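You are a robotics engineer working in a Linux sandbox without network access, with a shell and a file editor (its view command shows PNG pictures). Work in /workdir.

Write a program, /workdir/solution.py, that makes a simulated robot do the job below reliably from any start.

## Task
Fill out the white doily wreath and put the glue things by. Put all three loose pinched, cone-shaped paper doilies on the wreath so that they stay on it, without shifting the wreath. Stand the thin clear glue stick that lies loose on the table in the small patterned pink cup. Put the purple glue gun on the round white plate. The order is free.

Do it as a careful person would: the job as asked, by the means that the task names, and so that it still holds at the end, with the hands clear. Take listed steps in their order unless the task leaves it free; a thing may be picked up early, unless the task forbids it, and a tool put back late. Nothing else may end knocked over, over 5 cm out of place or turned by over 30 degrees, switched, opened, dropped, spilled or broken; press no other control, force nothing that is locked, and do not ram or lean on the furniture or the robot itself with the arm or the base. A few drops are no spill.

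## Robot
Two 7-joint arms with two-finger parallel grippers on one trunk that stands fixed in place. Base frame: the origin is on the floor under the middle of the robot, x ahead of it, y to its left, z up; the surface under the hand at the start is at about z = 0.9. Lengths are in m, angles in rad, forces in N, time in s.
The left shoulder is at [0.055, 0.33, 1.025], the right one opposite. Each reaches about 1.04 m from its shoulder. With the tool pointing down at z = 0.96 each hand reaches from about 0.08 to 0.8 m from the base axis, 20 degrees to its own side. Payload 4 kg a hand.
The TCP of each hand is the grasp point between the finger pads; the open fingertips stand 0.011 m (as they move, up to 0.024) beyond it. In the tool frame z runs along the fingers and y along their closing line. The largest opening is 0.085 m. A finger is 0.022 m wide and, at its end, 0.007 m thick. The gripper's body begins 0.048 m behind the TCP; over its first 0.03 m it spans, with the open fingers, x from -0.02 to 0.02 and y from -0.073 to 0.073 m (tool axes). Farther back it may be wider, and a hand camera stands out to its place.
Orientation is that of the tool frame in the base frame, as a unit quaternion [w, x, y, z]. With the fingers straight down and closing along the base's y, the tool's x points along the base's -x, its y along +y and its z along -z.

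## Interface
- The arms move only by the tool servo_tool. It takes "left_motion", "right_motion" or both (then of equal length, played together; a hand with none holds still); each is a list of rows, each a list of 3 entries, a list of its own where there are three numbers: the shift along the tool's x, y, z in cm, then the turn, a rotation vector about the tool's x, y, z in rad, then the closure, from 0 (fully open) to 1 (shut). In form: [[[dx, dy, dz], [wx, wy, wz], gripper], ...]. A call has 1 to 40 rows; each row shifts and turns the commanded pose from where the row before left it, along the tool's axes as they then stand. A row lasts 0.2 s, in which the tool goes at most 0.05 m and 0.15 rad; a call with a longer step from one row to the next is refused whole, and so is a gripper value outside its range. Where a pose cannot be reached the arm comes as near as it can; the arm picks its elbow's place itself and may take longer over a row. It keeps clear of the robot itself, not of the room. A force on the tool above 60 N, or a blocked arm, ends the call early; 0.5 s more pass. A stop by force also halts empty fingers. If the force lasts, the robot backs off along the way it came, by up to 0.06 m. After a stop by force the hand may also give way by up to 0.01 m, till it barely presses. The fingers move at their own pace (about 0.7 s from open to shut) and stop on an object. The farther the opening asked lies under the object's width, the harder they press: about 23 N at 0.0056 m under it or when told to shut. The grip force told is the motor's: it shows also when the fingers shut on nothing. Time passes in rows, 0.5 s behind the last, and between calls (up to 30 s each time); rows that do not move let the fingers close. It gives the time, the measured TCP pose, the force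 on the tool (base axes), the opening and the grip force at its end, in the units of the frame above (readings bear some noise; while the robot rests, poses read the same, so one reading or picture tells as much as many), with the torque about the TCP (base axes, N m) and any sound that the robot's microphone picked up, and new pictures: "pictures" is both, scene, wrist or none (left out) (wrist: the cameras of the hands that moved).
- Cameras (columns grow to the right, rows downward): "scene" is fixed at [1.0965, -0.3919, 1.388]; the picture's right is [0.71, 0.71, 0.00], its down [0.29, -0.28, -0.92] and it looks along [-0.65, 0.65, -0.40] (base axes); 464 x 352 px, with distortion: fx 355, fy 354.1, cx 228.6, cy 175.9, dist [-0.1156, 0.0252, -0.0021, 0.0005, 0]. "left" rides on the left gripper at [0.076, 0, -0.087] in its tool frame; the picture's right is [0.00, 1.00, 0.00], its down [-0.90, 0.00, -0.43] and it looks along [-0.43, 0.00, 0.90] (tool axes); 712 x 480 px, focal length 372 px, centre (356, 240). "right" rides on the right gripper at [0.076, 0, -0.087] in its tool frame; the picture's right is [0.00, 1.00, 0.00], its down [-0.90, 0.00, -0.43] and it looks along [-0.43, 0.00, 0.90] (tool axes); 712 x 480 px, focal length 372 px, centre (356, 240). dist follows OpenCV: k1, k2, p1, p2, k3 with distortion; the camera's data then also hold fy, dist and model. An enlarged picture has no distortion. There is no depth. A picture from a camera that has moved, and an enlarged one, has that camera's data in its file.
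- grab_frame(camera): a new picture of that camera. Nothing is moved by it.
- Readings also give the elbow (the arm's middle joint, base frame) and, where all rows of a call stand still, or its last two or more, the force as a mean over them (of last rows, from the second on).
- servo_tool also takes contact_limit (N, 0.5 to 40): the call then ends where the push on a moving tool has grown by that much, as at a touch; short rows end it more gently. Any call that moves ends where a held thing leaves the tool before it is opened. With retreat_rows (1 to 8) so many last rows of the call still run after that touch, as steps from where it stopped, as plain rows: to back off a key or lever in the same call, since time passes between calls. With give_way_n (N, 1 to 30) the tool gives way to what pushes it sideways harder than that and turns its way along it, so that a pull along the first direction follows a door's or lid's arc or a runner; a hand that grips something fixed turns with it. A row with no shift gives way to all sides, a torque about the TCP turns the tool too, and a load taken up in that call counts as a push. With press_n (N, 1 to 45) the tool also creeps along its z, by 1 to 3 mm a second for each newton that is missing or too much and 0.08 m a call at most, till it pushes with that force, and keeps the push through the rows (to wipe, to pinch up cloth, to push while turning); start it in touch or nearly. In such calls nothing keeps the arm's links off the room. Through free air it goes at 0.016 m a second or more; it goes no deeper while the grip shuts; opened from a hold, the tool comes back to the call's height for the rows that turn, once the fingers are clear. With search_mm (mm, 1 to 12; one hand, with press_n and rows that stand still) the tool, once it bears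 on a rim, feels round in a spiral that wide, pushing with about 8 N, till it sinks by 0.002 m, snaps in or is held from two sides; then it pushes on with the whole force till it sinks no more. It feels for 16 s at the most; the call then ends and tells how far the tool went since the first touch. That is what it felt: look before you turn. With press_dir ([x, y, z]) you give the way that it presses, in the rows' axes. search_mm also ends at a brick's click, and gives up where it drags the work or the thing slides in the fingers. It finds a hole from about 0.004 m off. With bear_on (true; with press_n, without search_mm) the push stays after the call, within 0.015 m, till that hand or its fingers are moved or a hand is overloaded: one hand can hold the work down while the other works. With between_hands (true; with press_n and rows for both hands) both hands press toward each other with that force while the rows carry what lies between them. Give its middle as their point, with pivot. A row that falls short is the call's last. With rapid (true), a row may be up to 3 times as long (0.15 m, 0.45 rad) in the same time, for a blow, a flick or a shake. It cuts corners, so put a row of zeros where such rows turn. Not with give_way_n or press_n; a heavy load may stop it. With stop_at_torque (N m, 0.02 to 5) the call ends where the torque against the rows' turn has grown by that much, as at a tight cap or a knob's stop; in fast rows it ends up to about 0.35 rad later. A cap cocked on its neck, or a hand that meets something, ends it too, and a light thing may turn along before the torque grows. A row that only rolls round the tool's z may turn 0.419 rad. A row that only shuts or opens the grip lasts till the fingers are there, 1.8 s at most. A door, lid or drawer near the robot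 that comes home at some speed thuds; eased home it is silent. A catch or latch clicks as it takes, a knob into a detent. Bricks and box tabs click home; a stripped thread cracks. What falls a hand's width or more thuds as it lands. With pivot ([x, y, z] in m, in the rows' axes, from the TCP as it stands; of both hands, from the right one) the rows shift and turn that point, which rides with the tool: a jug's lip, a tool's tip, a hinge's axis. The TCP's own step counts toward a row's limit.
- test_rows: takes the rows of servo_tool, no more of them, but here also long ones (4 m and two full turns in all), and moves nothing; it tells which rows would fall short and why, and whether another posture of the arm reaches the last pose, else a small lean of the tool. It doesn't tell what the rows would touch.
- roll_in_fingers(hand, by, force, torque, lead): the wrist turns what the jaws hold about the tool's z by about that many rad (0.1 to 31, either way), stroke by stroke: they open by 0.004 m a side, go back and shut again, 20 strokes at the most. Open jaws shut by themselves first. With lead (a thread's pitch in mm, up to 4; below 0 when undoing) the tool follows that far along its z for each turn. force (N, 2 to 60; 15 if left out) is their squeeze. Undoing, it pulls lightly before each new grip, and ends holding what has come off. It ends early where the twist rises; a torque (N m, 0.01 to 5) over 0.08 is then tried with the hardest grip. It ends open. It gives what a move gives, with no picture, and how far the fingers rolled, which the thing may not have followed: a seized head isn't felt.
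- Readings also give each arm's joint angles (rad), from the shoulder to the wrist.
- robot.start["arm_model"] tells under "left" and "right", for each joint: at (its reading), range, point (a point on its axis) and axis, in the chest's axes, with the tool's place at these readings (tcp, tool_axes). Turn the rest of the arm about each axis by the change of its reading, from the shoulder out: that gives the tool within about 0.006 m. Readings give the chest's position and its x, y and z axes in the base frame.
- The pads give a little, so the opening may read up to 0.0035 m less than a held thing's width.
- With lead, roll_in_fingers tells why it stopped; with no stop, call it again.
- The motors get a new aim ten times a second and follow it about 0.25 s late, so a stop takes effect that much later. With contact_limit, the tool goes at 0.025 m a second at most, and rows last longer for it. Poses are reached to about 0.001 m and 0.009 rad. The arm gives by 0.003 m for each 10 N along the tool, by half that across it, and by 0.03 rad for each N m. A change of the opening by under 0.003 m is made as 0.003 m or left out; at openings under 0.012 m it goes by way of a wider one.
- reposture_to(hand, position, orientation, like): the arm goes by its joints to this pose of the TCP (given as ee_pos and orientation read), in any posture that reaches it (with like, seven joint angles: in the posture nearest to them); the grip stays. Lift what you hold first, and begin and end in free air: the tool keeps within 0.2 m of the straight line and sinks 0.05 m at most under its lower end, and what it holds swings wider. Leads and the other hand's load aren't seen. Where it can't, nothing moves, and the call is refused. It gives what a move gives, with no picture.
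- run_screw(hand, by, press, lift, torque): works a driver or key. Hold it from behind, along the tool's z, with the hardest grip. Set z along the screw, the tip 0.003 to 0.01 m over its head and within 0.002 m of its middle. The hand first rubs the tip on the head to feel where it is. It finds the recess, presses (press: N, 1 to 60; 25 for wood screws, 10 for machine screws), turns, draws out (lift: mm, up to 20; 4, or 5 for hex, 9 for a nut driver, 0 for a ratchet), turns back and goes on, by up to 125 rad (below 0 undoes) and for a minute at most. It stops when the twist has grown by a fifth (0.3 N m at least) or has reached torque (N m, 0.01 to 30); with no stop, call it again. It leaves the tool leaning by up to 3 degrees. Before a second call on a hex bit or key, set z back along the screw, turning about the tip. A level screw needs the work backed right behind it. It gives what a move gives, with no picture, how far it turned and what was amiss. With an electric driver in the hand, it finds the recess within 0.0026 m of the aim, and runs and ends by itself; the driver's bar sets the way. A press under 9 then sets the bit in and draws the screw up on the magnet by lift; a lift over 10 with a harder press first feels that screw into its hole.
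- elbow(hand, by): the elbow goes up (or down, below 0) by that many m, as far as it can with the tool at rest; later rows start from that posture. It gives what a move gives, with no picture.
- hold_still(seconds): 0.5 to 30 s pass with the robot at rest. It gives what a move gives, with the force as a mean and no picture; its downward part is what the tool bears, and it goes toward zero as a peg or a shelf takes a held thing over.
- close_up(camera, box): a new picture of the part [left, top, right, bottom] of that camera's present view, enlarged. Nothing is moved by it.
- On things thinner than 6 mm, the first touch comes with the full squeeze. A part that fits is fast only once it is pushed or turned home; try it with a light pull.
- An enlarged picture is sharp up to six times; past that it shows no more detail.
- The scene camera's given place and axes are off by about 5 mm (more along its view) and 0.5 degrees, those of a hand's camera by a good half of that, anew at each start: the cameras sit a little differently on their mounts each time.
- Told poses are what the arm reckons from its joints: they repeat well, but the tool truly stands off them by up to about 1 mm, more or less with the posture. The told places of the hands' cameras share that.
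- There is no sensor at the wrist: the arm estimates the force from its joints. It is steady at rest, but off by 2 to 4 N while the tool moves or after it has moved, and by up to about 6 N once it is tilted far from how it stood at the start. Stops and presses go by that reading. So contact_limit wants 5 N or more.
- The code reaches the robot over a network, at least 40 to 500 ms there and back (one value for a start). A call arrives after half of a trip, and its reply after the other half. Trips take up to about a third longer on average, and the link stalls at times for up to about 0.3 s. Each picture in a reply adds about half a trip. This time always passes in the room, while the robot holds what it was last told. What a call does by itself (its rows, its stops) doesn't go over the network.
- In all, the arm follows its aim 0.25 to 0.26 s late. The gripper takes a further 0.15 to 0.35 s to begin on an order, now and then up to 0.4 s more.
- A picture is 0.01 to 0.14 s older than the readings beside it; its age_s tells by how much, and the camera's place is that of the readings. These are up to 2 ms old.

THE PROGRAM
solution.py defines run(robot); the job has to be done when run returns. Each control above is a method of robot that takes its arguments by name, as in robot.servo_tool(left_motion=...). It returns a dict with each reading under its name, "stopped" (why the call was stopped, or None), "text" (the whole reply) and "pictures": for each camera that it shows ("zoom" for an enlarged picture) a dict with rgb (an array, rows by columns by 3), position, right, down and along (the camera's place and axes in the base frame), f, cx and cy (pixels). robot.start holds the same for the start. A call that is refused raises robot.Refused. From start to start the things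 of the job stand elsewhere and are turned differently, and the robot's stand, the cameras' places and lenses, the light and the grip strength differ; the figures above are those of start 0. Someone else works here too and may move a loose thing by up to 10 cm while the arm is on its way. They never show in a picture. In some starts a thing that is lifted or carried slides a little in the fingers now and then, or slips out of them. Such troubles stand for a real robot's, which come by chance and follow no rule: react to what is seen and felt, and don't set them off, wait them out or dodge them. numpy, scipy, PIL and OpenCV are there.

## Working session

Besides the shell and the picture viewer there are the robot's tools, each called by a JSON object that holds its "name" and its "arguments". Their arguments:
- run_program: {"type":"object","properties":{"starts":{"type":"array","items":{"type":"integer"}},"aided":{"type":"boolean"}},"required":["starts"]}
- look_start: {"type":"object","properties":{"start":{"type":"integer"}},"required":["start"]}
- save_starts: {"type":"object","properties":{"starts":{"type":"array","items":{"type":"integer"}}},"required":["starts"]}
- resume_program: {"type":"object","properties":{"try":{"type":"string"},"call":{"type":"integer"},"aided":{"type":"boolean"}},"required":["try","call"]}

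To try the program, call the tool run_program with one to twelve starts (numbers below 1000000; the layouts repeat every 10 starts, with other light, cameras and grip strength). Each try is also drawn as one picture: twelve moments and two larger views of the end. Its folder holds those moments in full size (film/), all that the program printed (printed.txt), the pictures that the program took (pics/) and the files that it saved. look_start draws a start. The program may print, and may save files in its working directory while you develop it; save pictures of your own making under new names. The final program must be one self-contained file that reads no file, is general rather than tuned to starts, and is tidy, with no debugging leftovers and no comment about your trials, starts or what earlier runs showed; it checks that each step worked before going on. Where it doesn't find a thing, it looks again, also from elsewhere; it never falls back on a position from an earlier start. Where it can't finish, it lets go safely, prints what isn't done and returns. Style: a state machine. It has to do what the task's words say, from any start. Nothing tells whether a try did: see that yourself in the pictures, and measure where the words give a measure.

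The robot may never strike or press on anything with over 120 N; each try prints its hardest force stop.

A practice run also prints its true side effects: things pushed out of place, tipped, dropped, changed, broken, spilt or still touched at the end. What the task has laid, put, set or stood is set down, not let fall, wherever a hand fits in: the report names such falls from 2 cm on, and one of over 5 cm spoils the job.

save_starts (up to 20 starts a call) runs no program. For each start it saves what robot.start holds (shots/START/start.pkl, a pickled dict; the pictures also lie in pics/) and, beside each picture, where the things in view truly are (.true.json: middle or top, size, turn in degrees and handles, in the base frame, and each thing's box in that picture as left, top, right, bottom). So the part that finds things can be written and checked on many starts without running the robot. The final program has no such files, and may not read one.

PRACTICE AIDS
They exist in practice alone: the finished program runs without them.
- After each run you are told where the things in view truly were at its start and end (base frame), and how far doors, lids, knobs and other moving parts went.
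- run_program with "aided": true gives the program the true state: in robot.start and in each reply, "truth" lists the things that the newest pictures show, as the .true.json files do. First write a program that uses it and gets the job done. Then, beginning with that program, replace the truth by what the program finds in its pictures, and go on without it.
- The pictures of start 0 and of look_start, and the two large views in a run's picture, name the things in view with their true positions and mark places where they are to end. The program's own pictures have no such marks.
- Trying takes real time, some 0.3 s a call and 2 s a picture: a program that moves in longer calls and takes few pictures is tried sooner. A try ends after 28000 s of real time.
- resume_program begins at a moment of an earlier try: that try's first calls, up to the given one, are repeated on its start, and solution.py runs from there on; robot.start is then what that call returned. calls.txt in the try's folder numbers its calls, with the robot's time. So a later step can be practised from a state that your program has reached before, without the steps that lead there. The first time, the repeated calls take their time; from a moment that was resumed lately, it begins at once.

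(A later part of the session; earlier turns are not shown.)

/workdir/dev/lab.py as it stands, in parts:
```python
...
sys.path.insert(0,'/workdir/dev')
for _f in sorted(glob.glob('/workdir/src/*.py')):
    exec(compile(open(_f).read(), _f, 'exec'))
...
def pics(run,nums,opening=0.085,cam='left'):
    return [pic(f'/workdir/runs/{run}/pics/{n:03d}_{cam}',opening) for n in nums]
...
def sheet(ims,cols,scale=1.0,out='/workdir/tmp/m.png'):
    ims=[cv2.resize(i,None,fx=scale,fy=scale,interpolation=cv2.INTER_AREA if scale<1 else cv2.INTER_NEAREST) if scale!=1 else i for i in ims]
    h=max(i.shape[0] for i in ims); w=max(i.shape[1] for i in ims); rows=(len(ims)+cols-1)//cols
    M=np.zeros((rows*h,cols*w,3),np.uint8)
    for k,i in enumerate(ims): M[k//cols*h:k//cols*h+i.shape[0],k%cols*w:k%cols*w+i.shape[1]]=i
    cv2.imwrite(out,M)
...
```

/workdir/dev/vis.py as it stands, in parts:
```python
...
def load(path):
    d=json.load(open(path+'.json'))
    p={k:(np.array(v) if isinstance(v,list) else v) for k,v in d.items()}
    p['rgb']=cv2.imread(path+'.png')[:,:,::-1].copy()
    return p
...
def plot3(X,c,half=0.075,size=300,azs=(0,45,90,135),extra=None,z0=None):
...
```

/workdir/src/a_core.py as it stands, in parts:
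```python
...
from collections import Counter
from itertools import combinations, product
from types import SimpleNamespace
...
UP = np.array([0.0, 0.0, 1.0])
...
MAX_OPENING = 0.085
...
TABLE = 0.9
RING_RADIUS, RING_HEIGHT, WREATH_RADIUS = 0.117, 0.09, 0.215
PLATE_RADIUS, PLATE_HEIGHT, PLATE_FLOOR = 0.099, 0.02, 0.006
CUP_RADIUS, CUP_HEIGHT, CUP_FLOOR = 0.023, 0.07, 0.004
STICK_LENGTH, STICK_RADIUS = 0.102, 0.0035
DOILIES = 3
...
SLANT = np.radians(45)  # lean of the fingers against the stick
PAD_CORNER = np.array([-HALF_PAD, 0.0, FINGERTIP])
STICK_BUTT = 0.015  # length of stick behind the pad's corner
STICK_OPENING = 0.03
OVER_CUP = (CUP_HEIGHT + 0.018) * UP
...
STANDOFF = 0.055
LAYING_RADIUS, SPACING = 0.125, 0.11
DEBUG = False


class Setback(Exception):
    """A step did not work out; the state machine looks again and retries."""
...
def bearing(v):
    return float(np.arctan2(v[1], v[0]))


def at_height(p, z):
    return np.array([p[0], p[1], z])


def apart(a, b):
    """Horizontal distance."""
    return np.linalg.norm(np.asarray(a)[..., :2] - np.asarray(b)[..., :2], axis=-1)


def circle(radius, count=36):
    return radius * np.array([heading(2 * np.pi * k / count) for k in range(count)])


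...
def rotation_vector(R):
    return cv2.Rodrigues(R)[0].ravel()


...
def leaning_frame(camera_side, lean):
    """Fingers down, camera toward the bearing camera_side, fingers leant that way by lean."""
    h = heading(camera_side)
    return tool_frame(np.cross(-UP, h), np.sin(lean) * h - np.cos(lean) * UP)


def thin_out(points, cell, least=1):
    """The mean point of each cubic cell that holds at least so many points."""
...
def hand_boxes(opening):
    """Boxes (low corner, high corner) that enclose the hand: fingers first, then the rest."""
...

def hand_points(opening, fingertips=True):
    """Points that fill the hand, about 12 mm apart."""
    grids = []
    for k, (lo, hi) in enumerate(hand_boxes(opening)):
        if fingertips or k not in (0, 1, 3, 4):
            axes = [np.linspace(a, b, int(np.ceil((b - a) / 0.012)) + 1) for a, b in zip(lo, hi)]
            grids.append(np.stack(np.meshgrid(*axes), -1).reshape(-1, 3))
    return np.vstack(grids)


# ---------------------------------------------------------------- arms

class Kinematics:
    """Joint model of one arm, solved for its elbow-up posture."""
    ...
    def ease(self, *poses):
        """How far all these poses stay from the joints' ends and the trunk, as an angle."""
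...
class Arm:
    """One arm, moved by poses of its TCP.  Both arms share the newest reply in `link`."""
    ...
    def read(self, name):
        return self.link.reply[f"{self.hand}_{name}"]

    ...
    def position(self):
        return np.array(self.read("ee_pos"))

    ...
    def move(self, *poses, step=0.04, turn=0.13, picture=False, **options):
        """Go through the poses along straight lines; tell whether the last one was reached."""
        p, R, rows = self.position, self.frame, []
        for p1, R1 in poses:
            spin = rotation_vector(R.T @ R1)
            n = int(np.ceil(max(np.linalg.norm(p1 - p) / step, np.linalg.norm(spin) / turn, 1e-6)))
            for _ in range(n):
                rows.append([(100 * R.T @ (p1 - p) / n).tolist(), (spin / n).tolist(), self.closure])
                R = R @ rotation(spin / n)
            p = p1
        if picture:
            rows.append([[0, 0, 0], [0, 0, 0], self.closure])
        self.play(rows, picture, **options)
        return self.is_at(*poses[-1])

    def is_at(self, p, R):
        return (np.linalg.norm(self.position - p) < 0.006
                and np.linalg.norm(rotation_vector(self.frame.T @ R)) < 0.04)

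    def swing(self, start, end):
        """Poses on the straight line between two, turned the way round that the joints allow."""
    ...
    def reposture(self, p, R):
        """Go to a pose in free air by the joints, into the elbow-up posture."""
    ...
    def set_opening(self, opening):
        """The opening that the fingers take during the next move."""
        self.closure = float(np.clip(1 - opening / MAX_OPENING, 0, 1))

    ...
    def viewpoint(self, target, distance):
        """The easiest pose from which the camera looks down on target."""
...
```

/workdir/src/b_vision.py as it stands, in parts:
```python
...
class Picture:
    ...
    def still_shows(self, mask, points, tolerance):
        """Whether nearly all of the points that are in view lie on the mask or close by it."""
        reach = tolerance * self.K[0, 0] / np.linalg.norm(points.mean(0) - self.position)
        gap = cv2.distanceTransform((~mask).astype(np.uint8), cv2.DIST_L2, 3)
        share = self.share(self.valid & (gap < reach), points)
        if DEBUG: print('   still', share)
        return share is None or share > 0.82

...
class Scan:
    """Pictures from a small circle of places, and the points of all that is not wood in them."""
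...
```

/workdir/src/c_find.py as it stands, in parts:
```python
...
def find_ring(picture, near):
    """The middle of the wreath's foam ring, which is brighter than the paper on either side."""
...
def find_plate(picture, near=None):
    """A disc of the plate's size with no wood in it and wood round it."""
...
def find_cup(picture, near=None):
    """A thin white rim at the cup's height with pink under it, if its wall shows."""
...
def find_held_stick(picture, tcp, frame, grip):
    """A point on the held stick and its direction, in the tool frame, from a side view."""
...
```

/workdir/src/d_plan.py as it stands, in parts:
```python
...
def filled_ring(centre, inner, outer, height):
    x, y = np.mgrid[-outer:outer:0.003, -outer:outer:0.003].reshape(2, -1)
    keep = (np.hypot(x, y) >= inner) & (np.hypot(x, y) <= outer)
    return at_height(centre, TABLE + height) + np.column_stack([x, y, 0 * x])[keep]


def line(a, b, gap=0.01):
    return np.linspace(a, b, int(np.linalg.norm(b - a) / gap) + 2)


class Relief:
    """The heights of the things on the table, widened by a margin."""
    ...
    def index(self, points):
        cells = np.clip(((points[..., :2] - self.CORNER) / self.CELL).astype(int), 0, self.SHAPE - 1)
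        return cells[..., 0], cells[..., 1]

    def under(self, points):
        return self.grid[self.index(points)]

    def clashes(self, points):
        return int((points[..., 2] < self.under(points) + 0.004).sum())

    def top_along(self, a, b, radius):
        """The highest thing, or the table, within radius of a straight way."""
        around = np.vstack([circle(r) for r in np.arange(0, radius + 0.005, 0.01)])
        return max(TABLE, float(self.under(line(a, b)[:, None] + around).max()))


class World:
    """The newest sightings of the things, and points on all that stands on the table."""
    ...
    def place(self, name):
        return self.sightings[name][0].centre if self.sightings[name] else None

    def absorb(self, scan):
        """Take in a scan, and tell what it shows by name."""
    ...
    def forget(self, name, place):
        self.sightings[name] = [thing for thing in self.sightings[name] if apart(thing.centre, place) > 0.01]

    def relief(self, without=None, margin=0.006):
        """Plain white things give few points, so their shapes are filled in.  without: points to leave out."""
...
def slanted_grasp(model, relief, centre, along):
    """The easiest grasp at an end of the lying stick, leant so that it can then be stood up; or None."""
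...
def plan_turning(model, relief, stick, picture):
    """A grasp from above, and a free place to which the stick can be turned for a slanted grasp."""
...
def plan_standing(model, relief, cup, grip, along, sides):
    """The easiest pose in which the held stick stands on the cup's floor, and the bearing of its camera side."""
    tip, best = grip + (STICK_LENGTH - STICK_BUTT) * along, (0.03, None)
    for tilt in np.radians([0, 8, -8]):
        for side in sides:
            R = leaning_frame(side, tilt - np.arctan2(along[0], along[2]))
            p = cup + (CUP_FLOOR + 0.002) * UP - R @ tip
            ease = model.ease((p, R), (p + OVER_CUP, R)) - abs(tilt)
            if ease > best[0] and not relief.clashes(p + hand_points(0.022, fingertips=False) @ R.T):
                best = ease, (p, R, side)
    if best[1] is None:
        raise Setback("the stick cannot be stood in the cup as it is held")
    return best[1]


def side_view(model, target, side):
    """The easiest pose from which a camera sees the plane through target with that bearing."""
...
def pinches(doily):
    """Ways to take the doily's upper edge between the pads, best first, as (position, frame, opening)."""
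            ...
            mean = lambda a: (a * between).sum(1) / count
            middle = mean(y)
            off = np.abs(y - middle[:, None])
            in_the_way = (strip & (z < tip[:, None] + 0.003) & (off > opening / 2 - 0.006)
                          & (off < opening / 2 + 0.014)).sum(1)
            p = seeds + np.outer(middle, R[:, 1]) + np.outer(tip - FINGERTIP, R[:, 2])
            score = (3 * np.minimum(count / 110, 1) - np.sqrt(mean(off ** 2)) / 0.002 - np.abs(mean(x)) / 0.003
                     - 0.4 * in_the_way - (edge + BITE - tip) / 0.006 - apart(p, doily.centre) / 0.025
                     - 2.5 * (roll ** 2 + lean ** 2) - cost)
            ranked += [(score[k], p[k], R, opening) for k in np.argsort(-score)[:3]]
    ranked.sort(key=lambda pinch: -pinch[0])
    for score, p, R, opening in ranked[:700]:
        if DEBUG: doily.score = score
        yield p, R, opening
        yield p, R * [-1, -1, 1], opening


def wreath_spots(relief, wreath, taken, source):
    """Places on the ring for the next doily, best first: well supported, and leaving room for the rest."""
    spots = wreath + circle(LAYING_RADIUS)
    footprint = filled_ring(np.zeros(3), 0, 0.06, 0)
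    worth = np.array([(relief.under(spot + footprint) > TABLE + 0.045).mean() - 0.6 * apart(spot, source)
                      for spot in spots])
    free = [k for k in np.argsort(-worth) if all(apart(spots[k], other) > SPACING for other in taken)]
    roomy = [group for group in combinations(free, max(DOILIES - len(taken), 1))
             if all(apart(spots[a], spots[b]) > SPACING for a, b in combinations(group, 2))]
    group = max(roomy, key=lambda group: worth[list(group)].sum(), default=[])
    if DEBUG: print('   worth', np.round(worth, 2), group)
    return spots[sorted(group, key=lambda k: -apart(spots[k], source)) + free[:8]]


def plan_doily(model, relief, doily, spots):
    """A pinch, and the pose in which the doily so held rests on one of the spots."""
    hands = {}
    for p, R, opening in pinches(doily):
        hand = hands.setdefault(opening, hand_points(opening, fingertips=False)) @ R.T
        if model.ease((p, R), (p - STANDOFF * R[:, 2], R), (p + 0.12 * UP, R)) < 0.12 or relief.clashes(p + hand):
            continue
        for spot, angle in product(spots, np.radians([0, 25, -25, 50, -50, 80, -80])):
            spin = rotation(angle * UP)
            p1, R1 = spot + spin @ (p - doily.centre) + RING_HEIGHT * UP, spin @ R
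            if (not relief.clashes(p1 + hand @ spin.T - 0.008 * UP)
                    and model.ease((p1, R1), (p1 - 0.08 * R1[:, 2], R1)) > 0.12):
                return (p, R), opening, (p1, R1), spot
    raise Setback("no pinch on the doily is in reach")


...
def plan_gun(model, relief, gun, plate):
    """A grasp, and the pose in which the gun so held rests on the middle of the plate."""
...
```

View /workdir/tmp/m.png

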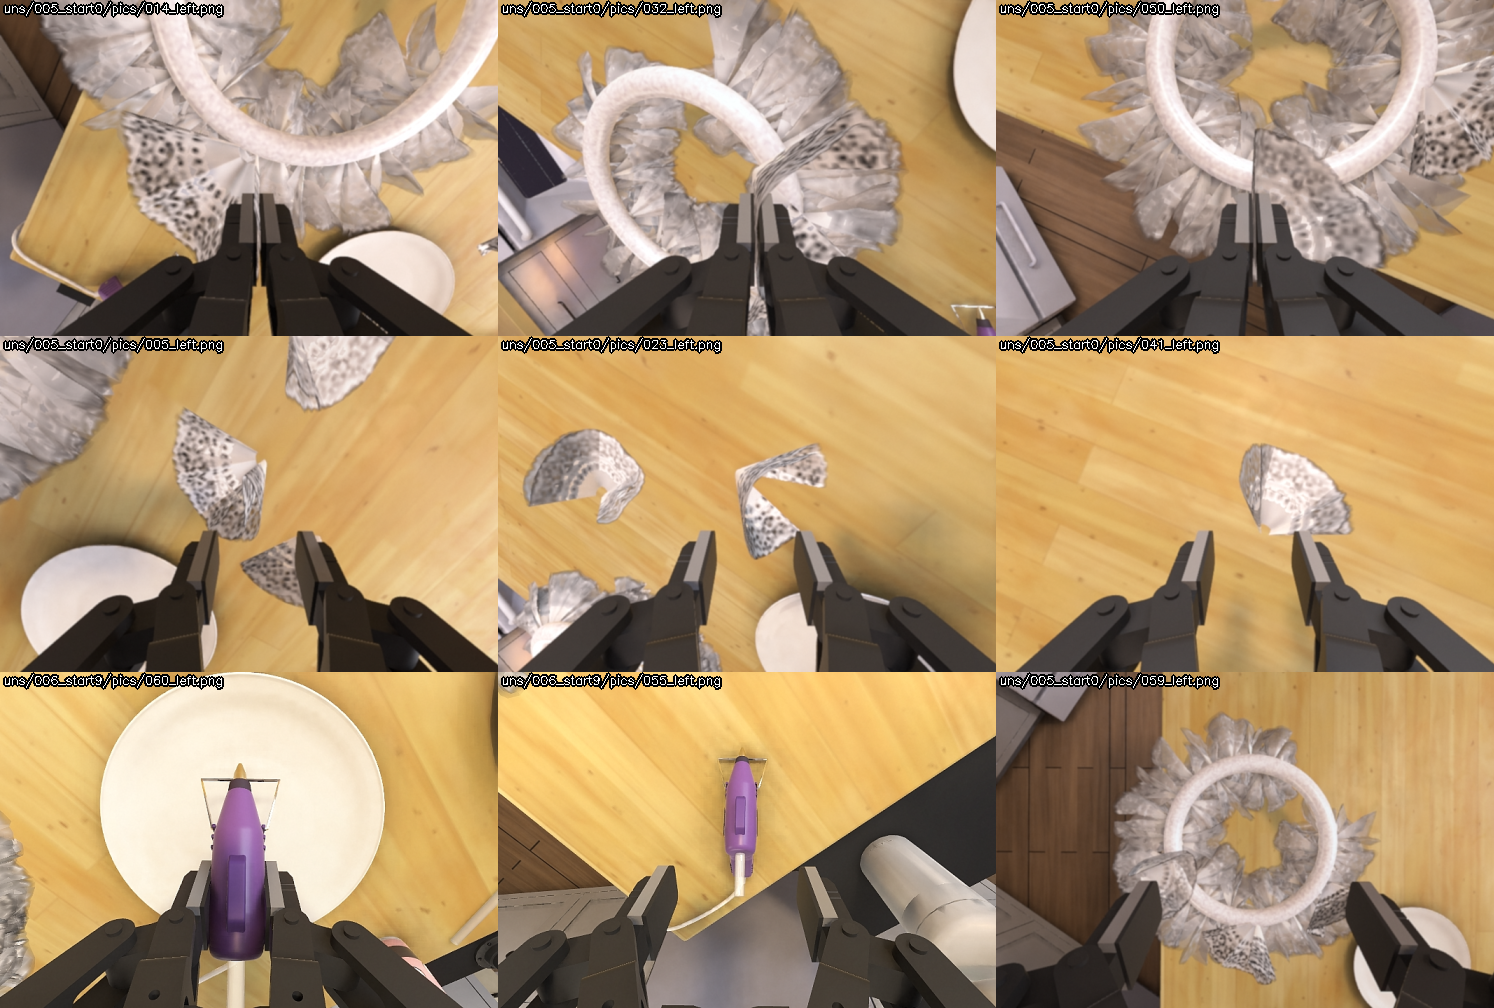

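```bash
cd /workdir; tail -22 runs/005_start0/printed.txt | cut -c1-330; cat > tmp/t8.py <<'EOF'
exec(open('/workdir/dev/lab.py').read())
import pickle
st=pickle.load(open('shots/0/start.pkl','rb')); model=Kinematics(st,'left')
W=World()
W.absorb(Scan(pics('004_start0',(5,6,7))))
t=time.time(); sc=Scan(pics('004_start0',(13,14,15,16,11))); print(time.time()-t); f=W.absorb(sc); print(time.time()-t)
DEBUG=True
ims=[]; taken=[]
for d in sorted(f['doily'],key=lambda d:apart(d.centre,model.shoulder)):
    t=time.time()
    rel=W.relief(without=d.points)
    spots=wreath_spots(rel,W.place('wreath'),taken,d.centre)
    (p,R),o,(p1,R1),spot=plan_doily(model,rel,d,spots); taken.append(spot)
    print(d.centre,p,R[:,1],R[:,2],R[:,0],o,'score',d.score,'spot',np.degrees(bearing(spot-W.place('wreath'))),time.time()-t)
    ex=[]
    for sy in (-1,1):
        ex.append([p+R@[sx*0.011,sy*o/2,zz] for sx,zz in ((-1,-0.014),(1,-0.014),(1,0.024),(-1,0.024),(-1,-0.014))])
    ims.append(plot3(d.points,d.centre,half=0.065,size=290,extra=ex))
sheet(ims,1)
EOF
python3 tmp/t8.py
```

```text
left t 73.4 at [0.726  0.0618 1.0974] err [-0.001  -0.0002 -0.0006] rot 0.005 q [0.063, 0.819, -0.552, 0.658, 0.087, 1.319, 0.834] F [0.4, 2.4, -1.4] w 0.0016
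    {'centre': [0.446, 0.342, 1.006], 'corners': [[0.463, 0.409, 1.001], [0.407, 0.371, 0.99], [0.409, 0.312, 1.034], [0.473, 0.327, 1.001]], 'top_z': 1.069, 'own_corners': [[0.416, 0.313, 1.044], [0.417, 0.383, 1.003], [0.43, 0.394, 0.989], [0.409, 0.312, 1.034]], 'lies_open': 0.32}
    {'centre': [0.509, 0.212, 1.0], 'corners': [[0.464, 0.26, 0.999], [0.463, 0.183, 0.991], [0.494, 0.155, 0.997], [0.531, 0.22, 0.983]], 'top_z': 1.05, 'own_corners': [[0.473, 0.257, 1.018], [0.502, 0.165, 1.022], [0.5, 0.158, 1.009], [0.479, 0.254, 1.027]], 'lies_open': 0.27}
    {'centre': [0.715, 0.05, 1.041], 'corners': [[0.725, 0.082, 1.04], [0.652, 0.054, 1.054], [0.689, 0.011, 1.016], [0.749, 0.007, 1.047]], 'top_z': 1.11, 'own_corners': [[0.741, 0.024, 1.084], [0.679, 0.017, 1.017], [0.665, 0.029, 1.017], [0.745, 0.017, 1.073]], 'lies_open': 0.29}
left t 78.7 at [0.5571 0.4803 1.1001] err [-0.0008 -0.0001  0.0021] rot 0.004 q [-0.972, 0.569, -0.719, 1.169, -0.141, 1.428, 1.58] F [0.6, 2.4, -1.8] w 0.0016
left t 80.8 at [0.5585 0.4801 1.0579] err [ 0.0006 -0.0003 -0.0001] rot 0.006 q [-0.993, 0.593, -0.735, 1.281, -0.122, 1.304, 1.6] F [0.5, 1.1, -2.0] w 0.0016
    {'centre': [0.446, 0.342, 1.006], 'corners': [[0.463, 0.409, 1.001], [0.407, 0.371, 0.99], [0.409, 0.312, 1.034], [0.473, 0.327, 1.001]], 'top_z': 1.069, 'own_corners': [[0.416, 0.313, 1.044], [0.417, 0.383, 1.003], [0.43, 0.394, 0.989], [0.409, 0.312, 1.034]], 'lies_open': 0.32}
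    {'centre': [0.509, 0.212, 1.0], 'corners': [[0.464, 0.26, 0.999], [0.463, 0.183, 0.991], [0.494, 0.155, 0.997], [0.531, 0.22, 0.983]], 'top_z': 1.05, 'own_corners': [[0.473, 0.257, 1.018], [0.502, 0.165, 1.022], [0.5, 0.158, 1.009], [0.479, 0.254, 1.027]], 'lies_open': 0.27}
    {'centre': [0.543, 0.465, 1.012], 'corners': [[0.553, 0.499, 1.0], [0.496, 0.457, 1.046], [0.514, 0.423, 1.004], [0.58, 0.425, 1.006]], 'top_z': 1.07, 'own_corners': [[0.575, 0.443, 1.044], [0.505, 0.429, 1.01], [0.494, 0.44, 1.018], [0.579, 0.436, 1.033]], 'lies_open': 0.28}
left grip 0.6 w 0.0336 f 0.1 F [0.5, 1.0, -2.2] None
    {'centre': [0.446, 0.342, 1.006], 'corners': [[0.463, 0.409, 1.001], [0.407, 0.371, 0.99], [0.409, 0.312, 1.034], [0.473, 0.327, 1.001]], 'top_z': 1.069, 'own_corners': [[0.416, 0.313, 1.044], [0.417, 0.383, 1.003], [0.43, 0.394, 0.989], [0.409, 0.312, 1.034]], 'lies_open': 0.32}
    {'centre': [0.509, 0.212, 1.0], 'corners': [[0.464, 0.26, 0.999], [0.463, 0.183, 0.991], [0.494, 0.155, 0.997], [0.531, 0.22, 0.983]], 'top_z': 1.05, 'own_corners': [[0.473, 0.257, 1.018], [0.502, 0.165, 1.022], [0.5, 0.158, 1.009], [0.479, 0.254, 1.027]], 'lies_open': 0.27}
    {'centre': [0.54, 0.464, 1.01], 'corners': [[0.547, 0.496, 1.004], [0.487, 0.467, 1.042], [0.521, 0.42, 0.995], [0.58, 0.429, 1.023]], 'top_z': 1.074, 'own_corners': [[0.57, 0.438, 1.044], [0.5, 0.43, 0.998], [0.488, 0.442, 1.003], [0.579, 0.435, 1.035]], 'lies_open': 0.32}
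left t 86.7 at [0.5376 0.5138 1.1576] err [-0.0003 -0.0002 -0.0001] rot 0.005 q [-1.011, 0.569, -0.731, 0.977, -0.133, 1.632, 1.574] F [1.0, -0.1, -0.5] w 0.0336
    {'centre': [0.446, 0.342, 1.006], 'corners': [[0.463, 0.409, 1.001], [0.407, 0.371, 0.99], [0.409, 0.312, 1.034], [0.473, 0.327, 1.001]], 'top_z': 1.069, 'own_corners': [[0.416, 0.313, 1.044], [0.417, 0.383, 1.003], [0.43, 0.394, 0.989], [0.409, 0.312, 1.034]], 'lies_open': 0.32}
    {'centre': [0.509, 0.212, 1.0], 'corners': [[0.464, 0.26, 0.999], [0.463, 0.183, 0.991], [0.494, 0.155, 0.997], [0.531, 0.22, 0.983]], 'top_z': 1.05, 'own_corners': [[0.473, 0.257, 1.018], [0.502, 0.165, 1.022], [0.5, 0.158, 1.009], [0.479, 0.254, 1.027]], 'lies_open': 0.27}
    {'centre': [0.54, 0.464, 1.01], 'corners': [[0.547, 0.496, 1.004], [0.487, 0.467, 1.042], [0.521, 0.42, 0.995], [0.58, 0.429, 1.023]], 'top_z': 1.074, 'own_corners': [[0.57, 0.438, 1.044], [0.5, 0.43, 0.998], [0.488, 0.442, 1.003], [0.579, 0.435, 1.035]], 'lies_open': 0.32}
    {'centre': [0.593, 0.341, 0.958], 'size': [0.398, 0.406, 0.117], 'yaw': 0.0, 'tilt': 0, 'foot_top_z': [0.9, 1.017]}
left t 90.3 at [0.564  0.3421 1.2599] err [-0.0003  0.0011  0.0008] rot 0.005 q [-0.325, 0.202, -0.403, 1.052, 0.103, 1.463, -0.045] F [-1.3, -0.4, -1.3] w 0.0851
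    {'centre': [0.446, 0.342, 1.006], 'corners': [[0.463, 0.409, 1.001], [0.407, 0.371, 0.99], [0.409, 0.312, 1.034], [0.473, 0.327, 1.001]], 'top_z': 1.069, 'own_corners': [[0.416, 0.313, 1.044], [0.417, 0.383, 1.003], [0.43, 0.394, 0.989], [0.409, 0.312, 1.034]], 'lies_open': 0.32}
    {'centre': [0.509, 0.212, 1.0], 'corners': [[0.464, 0.26, 0.999], [0.463, 0.183, 0.991], [0.494, 0.155, 0.997], [0.531, 0.22, 0.983]], 'top_z': 1.05, 'own_corners': [[0.473, 0.257, 1.018], [0.502, 0.165, 1.022], [0.5, 0.158, 1.009], [0.479, 0.254, 1.027]], 'lies_open': 0.27}
    {'centre': [0.54, 0.464, 1.01], 'corners': [[0.547, 0.496, 1.004], [0.487, 0.467, 1.042], [0.521, 0.42, 0.995], [0.58, 0.429, 1.023]], 'top_z': 1.074, 'own_corners': [[0.57, 0.438, 1.044], [0.5, 0.43, 0.998], [0.488, 0.442, 1.003], [0.579, 0.435, 1.035]], 'lies_open': 0.32}
1.4952785968780518
1.8100612163543701
   worth [0.76 0.77 0.75 0.73 0.73 0.72 0.73 0.75 0.74 0.67 0.59 0.55 0.54 0.62 0.73 0.77 0.76 0.77 0.78 0.77 0.79 0.78 0.73 0.71 0.74 0.82 0.87 0.85 0.72 0.58 0.44
 0.33 0.34 0.44 0.56 0.68] (np.int64(26), np.int64(20), np.int64(1))
[0.5753 0.0562 0.9   ] [0.5955 0.0367 0.974 ] [ 0.683  -0.683   0.2588] [ 0.183  -0.183  -0.9659] [0.7071 0.7071 0.    ] 0.042 score -0.06314920610841604 spot 10.000000000000009 0.2356281280517578
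   worth [0.7  0.71 0.69 0.67 0.66 0.66 0.67 0.69 0.68 0.61 0.53 0.49 0.48 0.57 0.68 0.71 0.71 0.71 0.72 0.72 0.74 0.73 0.68 0.66 0.69 0.76 0.81 0.79 0.66 0.52 0.38
 0.27 0.28 0.38 0.5  0.62] (np.int64(26), np.int64(20))
[ 0.5461 -0.0416  0.9   ] [ 0.539  -0.0446  0.964 ] [-0.683  -0.683  -0.2588] [ 0.183   0.183  -0.9659] [ 0.7071 -0.7071 -0.    ] 0.042 score 1.4248247509572363 spot -160.00000000000003 0.14864373207092285
   worth [0.77 0.78 0.75 0.73 0.72 0.71 0.72 0.73 0.72 0.65 0.57 0.52 0.51 0.58 0.69 0.72 0.71 0.72 0.72 0.72 0.74 0.72 0.68 0.66 0.69 0.77 0.83 0.82 0.7  0.57 0.43
 0.33 0.34 0.44 0.56 0.69] (np.int64(26),)
[0.705  0.0317 0.9   ] [0.6805 0.054  0.9438] [ 0.7304 -0.6356  0.25  ] [ 0.0062 -0.3598 -0.933 ] [ 0.683   0.683  -0.2588] 0.042 score -0.8550852264983786 spot -99.99999999999999 0.2612462043762207
```

View /workdir/tmp/m.png

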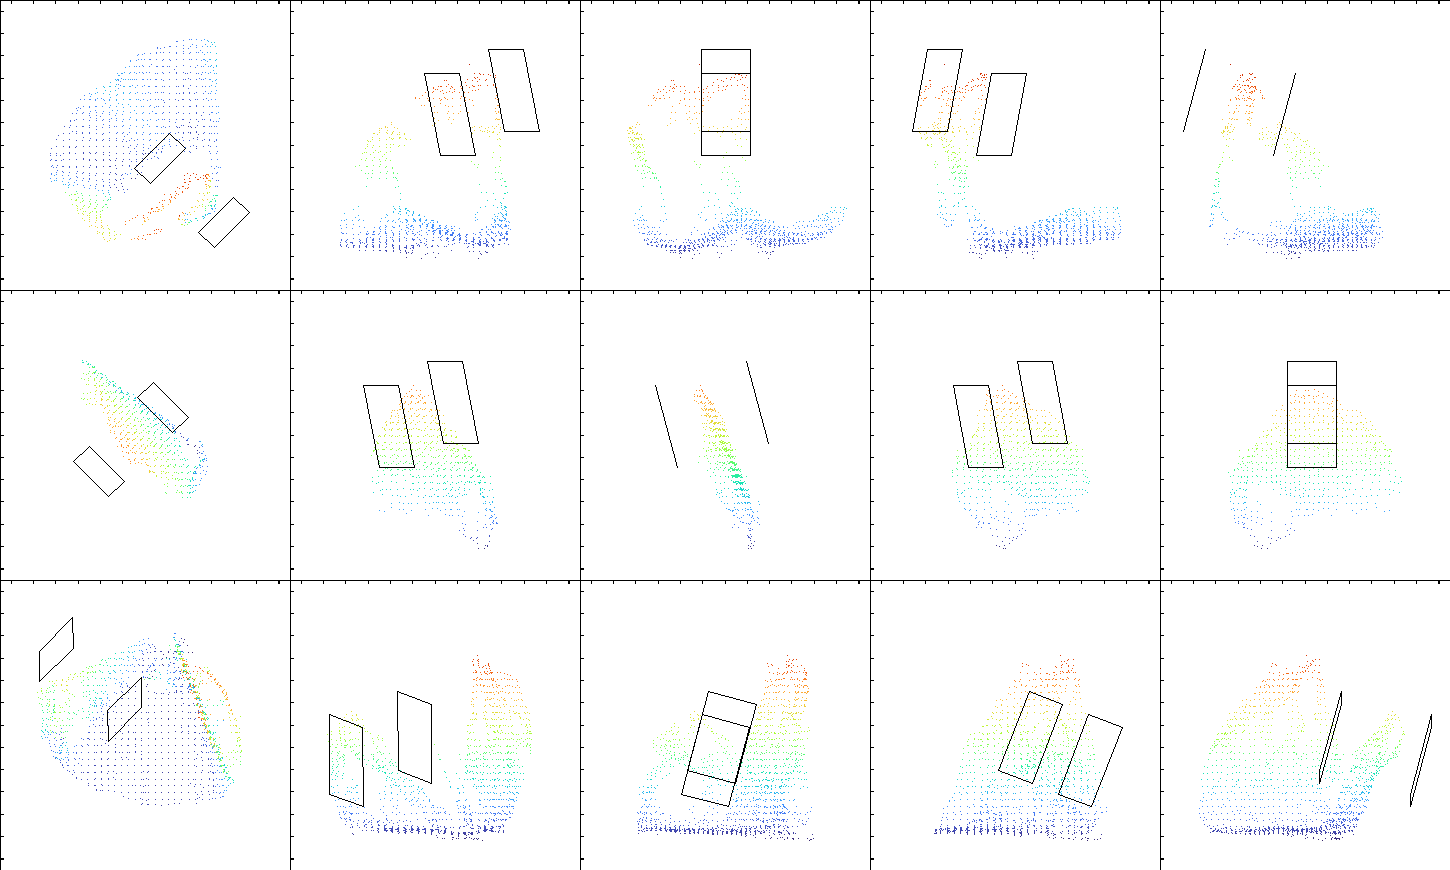

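```bash
cd /workdir; python3 - <<'EOF'
s=open('src/d_plan.py').read()
s=s.replace("""                     - 2.5 * (roll ** 2 + lean ** 2) - cost)""","""                     - (top - p[:, 2]) / 0.015 - 2.5 * (roll ** 2 + lean ** 2) - cost)""")
s=s.replace("""    worth = np.array([(relief.under(spot + footprint) > TABLE + 0.045).mean() - 0.6 * apart(spot, source)
                      for spot in spots])""","""    level = np.clip((relief.under(spots[:, None] + footprint) - TABLE - 0.04) / 0.045, 0, 1).mean(1)
    worth = level - 0.6 * apart(spots, source)""")
s=s.replace("""    hands = {}
    for p, R, opening in pinches(doily):
        hand = hands.setdefault(opening, hand_points(opening, fingertips=False)) @ R.T
        if model.ease((p, R), (p - STANDOFF * R[:, 2], R), (p + 0.12 * UP, R)) < 0.12 or relief.clashes(p + hand):
            continue
""","""    for p, R, opening in pinches(doily):
        paper, hand = (doily.points - p) @ R, hand_points(opening) @ R.T
        crushed = sum(((paper > lo - 0.003) & (paper < hi + 0.003)).all(1).sum() for lo, hi in hand_boxes(opening))
        if (crushed > 6 or relief.clashes(p + hand)
                or model.ease((p, R), (p - STANDOFF * R[:, 2], R), (p + 0.12 * UP, R)) < 0.12):
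            continue
""")
s=s.replace("hand_points(0.022, fingertips=False)","hand_points(0.022)")
open('src/d_plan.py','w').write(s)
s=open('src/a_core.py').read()
i=s.index('def hand_points'); j=s.index('# ---------------------------------------------------------------- arms')
s=s[:i]+'''@lru_cache
def hand_points(opening):
    """Points that fill the hand, about 12 mm apart."""
    grids = []
    for lo, hi in hand_boxes(opening):
        axes = [np.linspace(a, b, int(np.ceil((b - a) / 0.012)) + 1) for a, b in zip(lo, hi)]
        grids.append(np.stack(np.meshgrid(*axes), -1).reshape(-1, 3))
    return np.vstack(grids)


'''+s[j:]
s=s.replace("from itertools import","from functools import lru_cache\nfrom itertools import")
s=s.replace('''            spin = rotation_vector(R.T @ R1)
            n = int(np.ceil(max(np.linalg.norm(p1 - p) / step, np.linalg.norm(spin) / turn, 1e-6)))
''','''            spin = rotation_vector(R.T @ R1)
            n = int(np.ceil(max(np.linalg.norm(p1 - p) / step, np.linalg.norm(spin) / turn, 1e-6)))
''')
open('src/a_core.py','w').write(s)
EOF
cat > src/e_job.py <<'EOF'


# ---------------------------------------------------------------- the job

class Job:
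    """The state machine.  Each state is a method that returns the next one.

    Every chore runs look -> pick -> put -> look, and only a look can declare it done.
    """
    CHORES = {"stick": "the glue stick is not in the cup",
              "doilies": "not all doilies are on the wreath",
              "gun": "the glue gun is not on the plate"}
    ROUNDS = {"stick": 10, "doilies": 14, "gun": 6, "inspection": 4}
    STATIONS = [(0.27, 0.17), (0.65, 0.17), (0.35, -0.1), (0.62, -0.1), (0.3, 0.4), (0.8, 0.1)]
    VIEWS = {"wreath": (0.58, 3), "plate": (0.4, 3), "cup": (0.32, 3), "stick": (0.3, 3),
             "gun": (0.3, 3), "doily": (0.29, 6)}

    def __init__(self, robot):
        link = SimpleNamespace(robot=robot, reply=robot.start)
        self.robot, self.arm, self.helper = robot, Arm(link, "left"), Arm(link, "right")
        self.world = World()
        self.done, self.rounds = set(), Counter()
        self.plan = self.held = None
        self.wreath_before, self.laid = None, []

    def run(self):
        state = self.survey
        while state:
            if DEBUG: self.log(state.__name__)
            try:
                state = state()
            except (Setback, self.robot.Refused) as trouble:
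                print(f"{state.__name__}: {trouble}")
                state = self.finish if state == self.recover else self.recover

    def log(self, text):
        print(f"[{self.arm.link.reply['t']:.0f}] {text}", np.round(self.arm.position, 3), self.arm.width)

    # -- moving

    def park_helper(self):
        pose = np.array([0.36, -0.42, TABLE + 0.32]), leaning_frame(np.radians(30), np.radians(25))
        if not (self.helper.is_at(*pose) or self.helper.reposture(*pose)):
            self.helper.move((at_height(self.helper.position, TABLE + 0.4), self.helper.frame))
            self.helper.move(*self.helper.swing((self.helper.position, self.helper.frame), pose))

    def move(self, *poses, **options):
        arrived = self.arm.move(*poses, **options)
        self.check_grip()
        if not arrived:
            raise Setback(self.arm.stopped or "the hand fell short of its pose")

    def touch_down(self, p, R):
        """Move gently, and stop where the hand or its load meets something."""
        self.arm.move((p, R), step=0.003, contact_limit=5)
        self.check_grip()

    def travel(self, p, R, hang=0.045, radius=0.11, **options):
        """Go over the things on the way; hang is the room needed under the TCP."""
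        start, frame = self.arm.position, self.arm.frame
        relief = self.world.relief(without=self.held.points if self.held else None)
        level = relief.top_along(start, p, radius) + hang
        up, over = at_height(start, max(start[2], level)), at_height(p, max(p[2], level))
        poses = [(up, frame)] * (up[2] > start[2]) + self.arm.swing((up, frame), (over, R))
        self.move(*poses + [(p, R)] * (over[2] > p[2]), **options)

    def check_grip(self):
        if self.held and self.arm.width < 0.4 * self.held.width:
            self.held = None
            raise Setback("it slipped out of the fingers")

    def take(self, points, least, most):
        """Shut the fingers on a thing whose width lies between least and most."""
        self.arm.grip(0)
        if not least <= self.arm.width <= most:
            raise Setback(f"the fingers shut to {self.arm.width:.4f} m")
        self.held = SimpleNamespace(width=self.arm.width, points=points, home=(self.arm.position, self.arm.frame),
                                    opening=self.plan.opening)

    def let_go(self, opening, back=0.07):
        """Open the fingers and draw them straight back."""
        self.held = None
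        self.arm.grip(opening)
        self.move((self.arm.position - back * self.arm.frame[:, 2], self.arm.frame), step=0.015)

    # -- looking

    def scan(self, target, distance, count=3):
        """Take pictures from a small circle over target; tell what they show."""
        p, R = self.arm.viewpoint(at_height(target, TABLE), distance)
        p[2] = max(p[2], self.world.relief().top_along(p, p, 0.13) + 0.04)
        self.arm.set_opening(MAX_OPENING)
        pictures = []
        for aside in circle(0.04 if count > 3 else 0.023, count):
            if pictures:
                self.move((p + aside, R), picture=True)
            else:
                self.travel(p + aside, R, picture=True)
            pictures.append(self.arm.picture())
        self.last_scan = Scan(pictures)
        return self.world.absorb(self.last_scan)

    def look_at(self, name, choice=0):
        """A close look at a thing; where it is not at its last place, search for it."""
        stations, sightings = list(self.STATIONS), self.world.sightings
        for _ in range(14):
            if sightings[name]:
                places = sorted((thing.centre for thing in sightings[name]),
                                key=lambda place: apart(place, self.arm.model.shoulder))
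                aim = places[choice % len(places)]
                self.world.forget(name, aim)
                for thing in self.scan(aim, *self.VIEWS[name])[name]:
                    if apart(thing.centre, aim) < 0.025:
                        return thing
            elif stations:
                stations.sort(key=lambda station: apart(station, self.arm.position))
                self.scan(stations.pop(0), 0.48)
        raise Setback(f"the {name} is nowhere to be seen")

    def confirm(self, mask, points, tolerance):
        """Make sure that the thing about to be taken has not been moved."""
        picture = self.arm.picture()
        if not picture.still_shows(mask(picture), points, tolerance):
            raise Setback("it is no longer where it was seen")

    # -- states: the frame

    def survey(self):
        self.park_helper()
        self.arm.reposture(*self.arm.viewpoint(at_height(self.STATIONS[1], TABLE), 0.48))
        self.scan(self.STATIONS[1], 0.48)
        self.scan(self.STATIONS[0], 0.48)
        return self.choose

    def choose(self):
        for chore, state in (("stick", self.look_at_stick), ("doilies", self.look_at_doilies),
                             ("gun", self.look_at_gun), ("inspection", self.inspect)):
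            if chore not in self.done and self.rounds[chore] < self.ROUNDS[chore]:
                self.rounds[chore] += 1
                return state
        return self.finish

    def inspect(self):
        """Look over the whole table once more, and take up again what has not held."""
        near, far = (self.scan(station, 0.48) for station in self.STATIONS[:2])
        undone = set()
        if near["stick"] or far["stick"]:
            undone.add("stick")
        if near["doily"] or far["doily"]:
            undone.add("doilies")
            self.laid = self.laid[:DOILIES - 1]
        if self.world.place("gun") is None or self.world.place("plate") is None or apart(
                self.world.place("gun"), self.world.place("plate")) > 0.06:
            undone.add("gun")
        self.done = self.done - undone if undone else self.done | {"inspection"}
        return self.choose

    def recover(self):
        """Put back what is held, open the fingers, and bring the hand up into free air."""
        arm = self.arm
        if self.held:
            (p, R), opening = self.held.home, self.held.opening
            try:
                if apart(arm.position, p) > 0.01:
                    self.move((arm.position + 0.03 * UP, arm.frame), step=0.015)
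                    self.travel(p + 0.02 * UP, R, hang=p[2] - TABLE + 0.03, step=0.025)
                self.touch_down(p, R)
            except Setback:
                if self.held:
                    arm.move((at_height(arm.position, p[2]), arm.frame), step=0.003, contact_limit=5)
            self.held = None
            arm.grip(opening)
        elif arm.closure > 0.9:
            arm.grip(0.03)
        if arm.position[2] < TABLE + 0.2:
            back = arm.position - 0.04 * arm.frame[:, 2]
            arm.move((back, arm.frame), (at_height(back, max(back[2], TABLE + 0.2)), arm.frame), step=0.02)
        self.park_helper()
        home = arm.viewpoint(at_height(self.STATIONS[0], TABLE), 0.48)
        arm.move(*arm.swing((arm.position, arm.frame), home))
        arm.reposture(*home)
        return self.choose

    def finish(self):
        if self.arm.position[2] < TABLE + 0.25:
            self.arm.grip(0.06)
            self.arm.move((at_height(self.arm.position, TABLE + 0.25), self.arm.frame), step=0.02)
        undone = [text for chore, text in self.CHORES.items() if chore not in self.done]
        print("Not done: " + "; ".join(undone) + "." if undone else "All done.")

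    # -- states: the glue stick

    def look_at_stick(self):
        cup = self.look_at("cup").centre
        points = self.last_scan.points
        if DEBUG: print('   in cup', ((apart(points, cup) < 0.035) & (np.abs(points[:, 2] - TABLE - 0.1) < 0.016)).sum())
        if ((apart(points, cup) < 0.035) & (np.abs(points[:, 2] - TABLE - 0.1) < 0.016)).sum() > 25:
            self.done.add("stick")
            return self.choose
        stick = self.look_at("stick")
        relief = self.world.relief()
        points = line(*(stick.centre + STICK_RADIUS * UP + np.outer([-0.045, 0.045], stick.along)), 0.003)
        grasp = slanted_grasp(self.arm.model, relief, stick.centre, stick.along)
        if grasp:
            self.plan = SimpleNamespace(grasp=grasp[1:], opening=STICK_OPENING, points=points, cup=cup)
            return self.lift_stick
        grasp, opening, shifted, turned = plan_turning(self.arm.model, relief, stick, self.last_scan.references[0])
        self.plan = SimpleNamespace(grasp=grasp, opening=opening, points=points, shifted=shifted, turned=turned)
        return self.turn_stick

    def take_stick(self):
        """Feel for the table with the fingers round the stick, and shut them just clear of it."""
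        p, R = self.plan.grasp
        pale = lambda picture: picture.valid & (picture.paleness > 0.35)
        self.arm.set_opening(self.plan.opening)
        self.travel(p + 0.04 * UP, R, picture=True)
        self.confirm(pale, self.plan.points, 0.008)
        self.arm.move((p + 0.012 * UP, R), step=0.005, contact_limit=8)
        if not self.arm.stopped:
            self.touch_down(p - 0.012 * UP, R)
        if abs(self.arm.position[2] - p[2]) > 0.008:
            raise Setback("the fingers did not meet the table by the stick")
        self.move((self.arm.position + 0.001 * UP, R), picture=True)
        self.confirm(pale, self.plan.points, 0.008)
        self.take(self.plan.points, 0.004, 0.011)

    def turn_stick(self):
        self.take_stick()
        z = self.arm.position[2]
        way = [(self.arm.position, self.arm.frame), self.plan.shifted, self.plan.turned]
        self.move(*[(at_height(p, z + 0.003), R) for p, R in way], step=0.012, turn=0.1)
        self.move((at_height(way[-1][0], z + 0.001), way[-1][1]))
        self.held = None
        self.arm.grip(0.016)
        self.let_go(STICK_OPENING, back=0.04)
        (p0, R0), (p1, R1) = self.plan.grasp, self.plan.turned
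        self.world.sightings["stick"][0].centre = p1 + R1 @ R0.T @ (self.world.place("stick") - p0)
        return self.choose

    def lift_stick(self):
        self.take_stick()
        grip = PAD_CORNER + STICK_RADIUS * self.arm.frame.T @ UP
        along = np.array([np.sin(SLANT), 0, np.cos(SLANT)])
        p, R, side = plan_standing(self.arm.model, self.world.relief(), self.plan.cup, grip, along,
                                   np.radians(np.arange(0, 360, 10)))
        self.plan.grip, self.plan.standing, self.plan.side = grip, (p, R), side
        self.move((self.arm.position + 0.03 * UP, self.arm.frame), step=0.01)
        self.travel(p + OVER_CUP + 0.01 * UP, R, hang=STICK_LENGTH + 0.025, step=0.025, turn=0.1)
        return self.stand_stick

    def stand_stick(self):
        """See from the side how the stick sits in the fingers, line it up with the cup, and lower it."""
        plan, arm, helper = self.plan, self.arm, self.helper
        view = side_view(helper.model, plan.cup + 0.12 * UP, plan.side)
        helper.move(*helper.swing((helper.position, helper.frame), view), picture=True)
        for _ in range(4):
            picture = helper.picture()
            self.check_grip()
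            cup, seen = find_cup(picture, plan.cup), find_held_stick(picture, arm.position, arm.frame, plan.grip)
            if seen is None or cup is None or apart(cup.centre, plan.cup) > 0.015:
                raise Setback("the stick or the cup is not where it should be")
            grip, along = (plan.grip + seen[0]) / 2, seen[1]
            tip = arm.position + arm.frame @ (grip + (STICK_LENGTH - STICK_BUTT) * along)
            if apart(tip, plan.cup) < 0.006 and apart(arm.position + arm.frame @ grip, plan.cup) < 0.018:
                break
            p, R, _ = plan_standing(arm.model, self.world.relief(), plan.cup, grip, along,
                                    plan.side + np.radians([0, 10, -10, 20, -20]))
            self.move((p + OVER_CUP + 0.01 * UP, R), step=0.01, turn=0.06)
        else:
            raise Setback("the stick does not line up with the cup")
        p, R = arm.position + plan.cup + CUP_FLOOR * UP - tip, arm.frame
        self.move((p + OVER_CUP, R))
        arm.move((p + 0.012 * UP, R), step=0.005, contact_limit=5)
        if not arm.stopped:
            self.touch_down(p - 0.002 * UP, R)
        self.check_grip()
        if arm.position[2] > p[2] + 0.03:
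            raise Setback("the stick did not go into the cup")
        self.let_go(0.022)
        self.move((arm.position + 0.07 * UP, R))
        self.park_helper()
        return self.choose

    # -- states: the doilies

    def look_at_doilies(self):
        wreath = self.look_at("wreath").centre
        points = thin_out(self.last_scan.points, 0.003, 2) - wreath * [1, 1, 0]
        points = points[apart(points, [0, 0]) < WREATH_RADIUS]
        self.count_new_doily(points)
        if len(self.laid) >= DOILIES:
            self.done.add("doilies")
            return self.choose
        doily = self.look_at("doily", choice=self.rounds["no pinch"])
        relief = self.world.relief(without=doily.points)
        spots = wreath_spots(relief, wreath, [wreath + place for place in self.laid], doily.centre)
        self.rounds["no pinch"] += 1
        grasp, opening, laying, spot = plan_doily(self.arm.model, relief, doily, spots)
        self.rounds["no pinch"] -= 1
        if DEBUG: print('   plan', doily.centre, grasp[0], grasp[1][:, 1], grasp[1][:, 2], opening, 'score %.1f' % doily.score, 'spot', spot, np.degrees(bearing(spot - wreath)))
        self.plan = SimpleNamespace(grasp=grasp, opening=opening, laying=laying, doily=doily, wreath=wreath)
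        return self.pick_doily

    def count_new_doily(self, points):
        """Compare the wreath with how it was at the last look; a large new lump on it is a doily."""
        place = np.array([0.5, 0.0, 0.0])
        if self.wreath_before is not None:
            before = Relief(self.wreath_before + place, margin=0.009).under(points + place)
            new = points[points[:, 2] > np.maximum(before + 0.008, TABLE + 0.05)]
            if len(new):
                crowd = cKDTree(new[:, :2]).query_ball_point(new[:, :2], 0.04, return_length=True)
                if DEBUG: print('   new on wreath', len(new), crowd.max(), new[crowd.argmax()])
                if crowd.max() > 60:
                    self.laid.append(new[apart(new, new[crowd.argmax()]) < 0.06].mean(0) * [1, 1, 0])
        ring = filled_ring(np.zeros(3), RING_RADIUS - 0.012, RING_RADIUS + 0.012, RING_HEIGHT)
        self.wreath_before = np.vstack([points, ring])

    def pick_doily(self):
        (p, R), doily = self.plan.grasp, self.plan.doily
        self.arm.set_opening(self.plan.opening)
        self.travel(p - STANDOFF * R[:, 2], R, picture=True)
        self.confirm(lambda picture: picture.thing, doily.points, 0.006)
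        self.move((p, R), step=0.012, picture=True)
        self.confirm(lambda picture: picture.thing, doily.points, 0.006)
        self.take(doily.points, 0.0006, 0.03)
        self.move((p + 0.02 * UP, R), step=0.01)
        self.world.forget("doily", doily.centre)
        return self.lay_doily

    def lay_doily(self):
        p, R = self.plan.laying
        hang = self.plan.grasp[0][2] - TABLE + 0.028
        self.travel(p + 0.028 * UP, R, hang=hang, radius=0.075, step=0.022, turn=0.1, picture=True)
        ring = find_ring(self.arm.picture(), self.plan.wreath)
        if ring is not None and apart(ring, self.plan.wreath) > 0.025:
            raise Setback("the wreath is no longer where it was seen")
        self.touch_down(p, R)
        self.let_go(max(0.034, self.plan.opening - 0.01))
        return self.choose

    # -- states: the glue gun

    def look_at_gun(self):
        plate = self.look_at("plate").centre
        gun = self.look_at("gun")
        if np.percentile(apart(gun.outline, plate), 98) < PLATE_RADIUS - 0.008:
            self.done.add("gun")
            return self.choose
        near = gun.centre + filled_ring(np.zeros(3), 0, 0.004, 0)
        relief = self.world.relief(without=np.vstack([gun.outline, gun.points, near]))
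        grasp, opening, setting = plan_gun(self.arm.model, relief, gun, plate)
        self.plan = SimpleNamespace(grasp=grasp, opening=opening, setting=setting, gun=gun, plate=plate)
        return self.pick_gun

    def pick_gun(self):
        (p, R), gun = self.plan.grasp, self.plan.gun
        self.arm.set_opening(self.plan.opening)
        self.travel(p + 0.065 * UP, R, picture=True)
        self.confirm(lambda picture: picture.purple, gun.points, 0.008)
        self.arm.move((p, R), step=0.005, contact_limit=6, picture=True)
        if self.arm.position[2] > p[2] + 0.012:
            raise Setback("a finger met something above the gun")
        self.confirm(lambda picture: picture.purple, gun.points, 0.008)
        self.take(np.vstack([gun.outline, gun.points]), 0.012, 0.06)
        return self.set_gun_down

    def set_gun_down(self):
        p, R = self.plan.setting
        hang = self.plan.grasp[0][2] - TABLE + 0.018
        self.travel(p + 0.032 * UP, R, hang=hang, radius=0.075, step=0.02, turn=0.08, picture=True)
        plate = find_plate(self.arm.picture(), self.plan.plate)
        if plate and apart(plate.centre, self.plan.plate) > 0.012:
            p = p + plate.centre - self.plan.plate
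            self.world.sightings["plate"] = [plate]
            self.move((p + 0.032 * UP, R), step=0.015)
        self.touch_down(p - 0.014 * UP, R)
        self.let_go(self.plan.opening)
        self.world.sightings["gun"][0].centre = self.world.place("plate")
        return self.choose


def run(robot):
    Job(robot).run()
EOF
cat > dev/build.py <<'EOF'
import glob,sys,re
s=''.join(open(f).read() for f in sorted(glob.glob('/workdir/src/*.py')))
if 'final' in sys.argv:
    s=re.sub(r'^ *if DEBUG:.*\n','',s,flags=re.M).replace('DEBUG = False\n','')
    s=re.sub(r'    def log\(self, text\):\n.*\n\n','',s)
    assert 'DEBUG' not in s
else:
    s=s.replace('DEBUG = False','DEBUG = True\nnp.set_printoptions(precision=3, suppress=True, linewidth=200)')
    s+=open('/workdir/dev/hooks.py').read()
compile(s,'solution.py','exec')
open('/workdir/solution.py','w').write(s); print(len(s.splitlines()),'lines')
EOF
cat > dev/hooks.py <<'EOF'


# development wrapper: prints go to log.txt, replies are recorded for offline replay
import builtins, pickle, traceback, time as _time
_lines = []
def print(*a, **k):
    _lines.append(' '.join(str(x) for x in a))
class _Rec:
    def __init__(self, robot):
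        self._r, self.start, self.Refused, self.calls, self.truth = robot, robot.start, robot.Refused, [], {}
        self.calls.append(('start', {}, self._slim(robot.start)))
    def _slim(self, r):
        out = {k: v for k, v in r.items() if k != 'pictures'}
        out['pictures'] = {c: {k: v for k, v in d.items() if k != 'rgb'} for c, d in (r.get('pictures') or {}).items()}
        return out
    def __getattr__(self, name):
        def call(**k):
            try:
                r = getattr(self._r, name)(**k)
            except self.Refused as e:
                self.calls.append((name, k, str(e))); print('   REFUSED', name, str(e)[:200]); raise
            self.calls.append((name, k, self._slim(r)))
            if r.get('stopped'): print('   call', len(self.calls) - 1, 'stopped:', r['stopped'][:110])
            return r
        return call
_log = Job.log
def _log2(self, text): _log(self, f"#{len(self.robot.calls) - 1} {text}")
Job.log = _log2
def run(robot):
    rec = _Rec(robot)
    try:
        Job(rec).run()
    except Exception:
        print(traceback.format_exc())
    finally:
        open('log.txt', 'w').write('\n'.join(_lines) + '\n')
        pickle.dump(rec.calls, open('calls.pkl', 'wb'))
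        for l in _lines:
            if not l.startswith(('[', ' ', 'stick ', 'cup ', 'plate ', 'gun ', 'heap', 'ring', 'lump', 'held')): builtins.print(l[:1500])
        builtins.print('t', rec.calls[-1][2]['t'] if isinstance(rec.calls[-1][2], dict) else '', 'cpu', round(_time.process_time()))
EOF
python3 dev/build.py; python3 tmp/t8.py | grep -v -E '^ (0|  worth)'
```

```text
1391 lines
1.3986940383911133
1.7025909423828125
[0.5753 0.0562 0.9   ] [0.5955 0.0367 0.974 ] [ 0.683  -0.683   0.2588] [ 0.183  -0.183  -0.9659] [0.7071 0.7071 0.    ] 0.042 score -0.6097618486554668 spot 149.99999999999997 0.225860595703125
[ 0.5461 -0.0416  0.9   ] [ 0.539  -0.0446  0.964 ] [-0.683  -0.683  -0.2588] [ 0.183   0.183  -0.9659] [ 0.7071 -0.7071 -0.    ] 0.042 score 0.8686797418657008 spot -149.99999999999997 0.14429688453674316
[0.705  0.0317 0.9   ] [0.7292 0.0467 0.9742] [0.9157 0.3147 0.25  ] [ 0.3147 -0.1745 -0.933 ] [-0.25    0.933  -0.2588] 0.042 score -1.664968274347601 spot -90.0 0.26776957511901855
```

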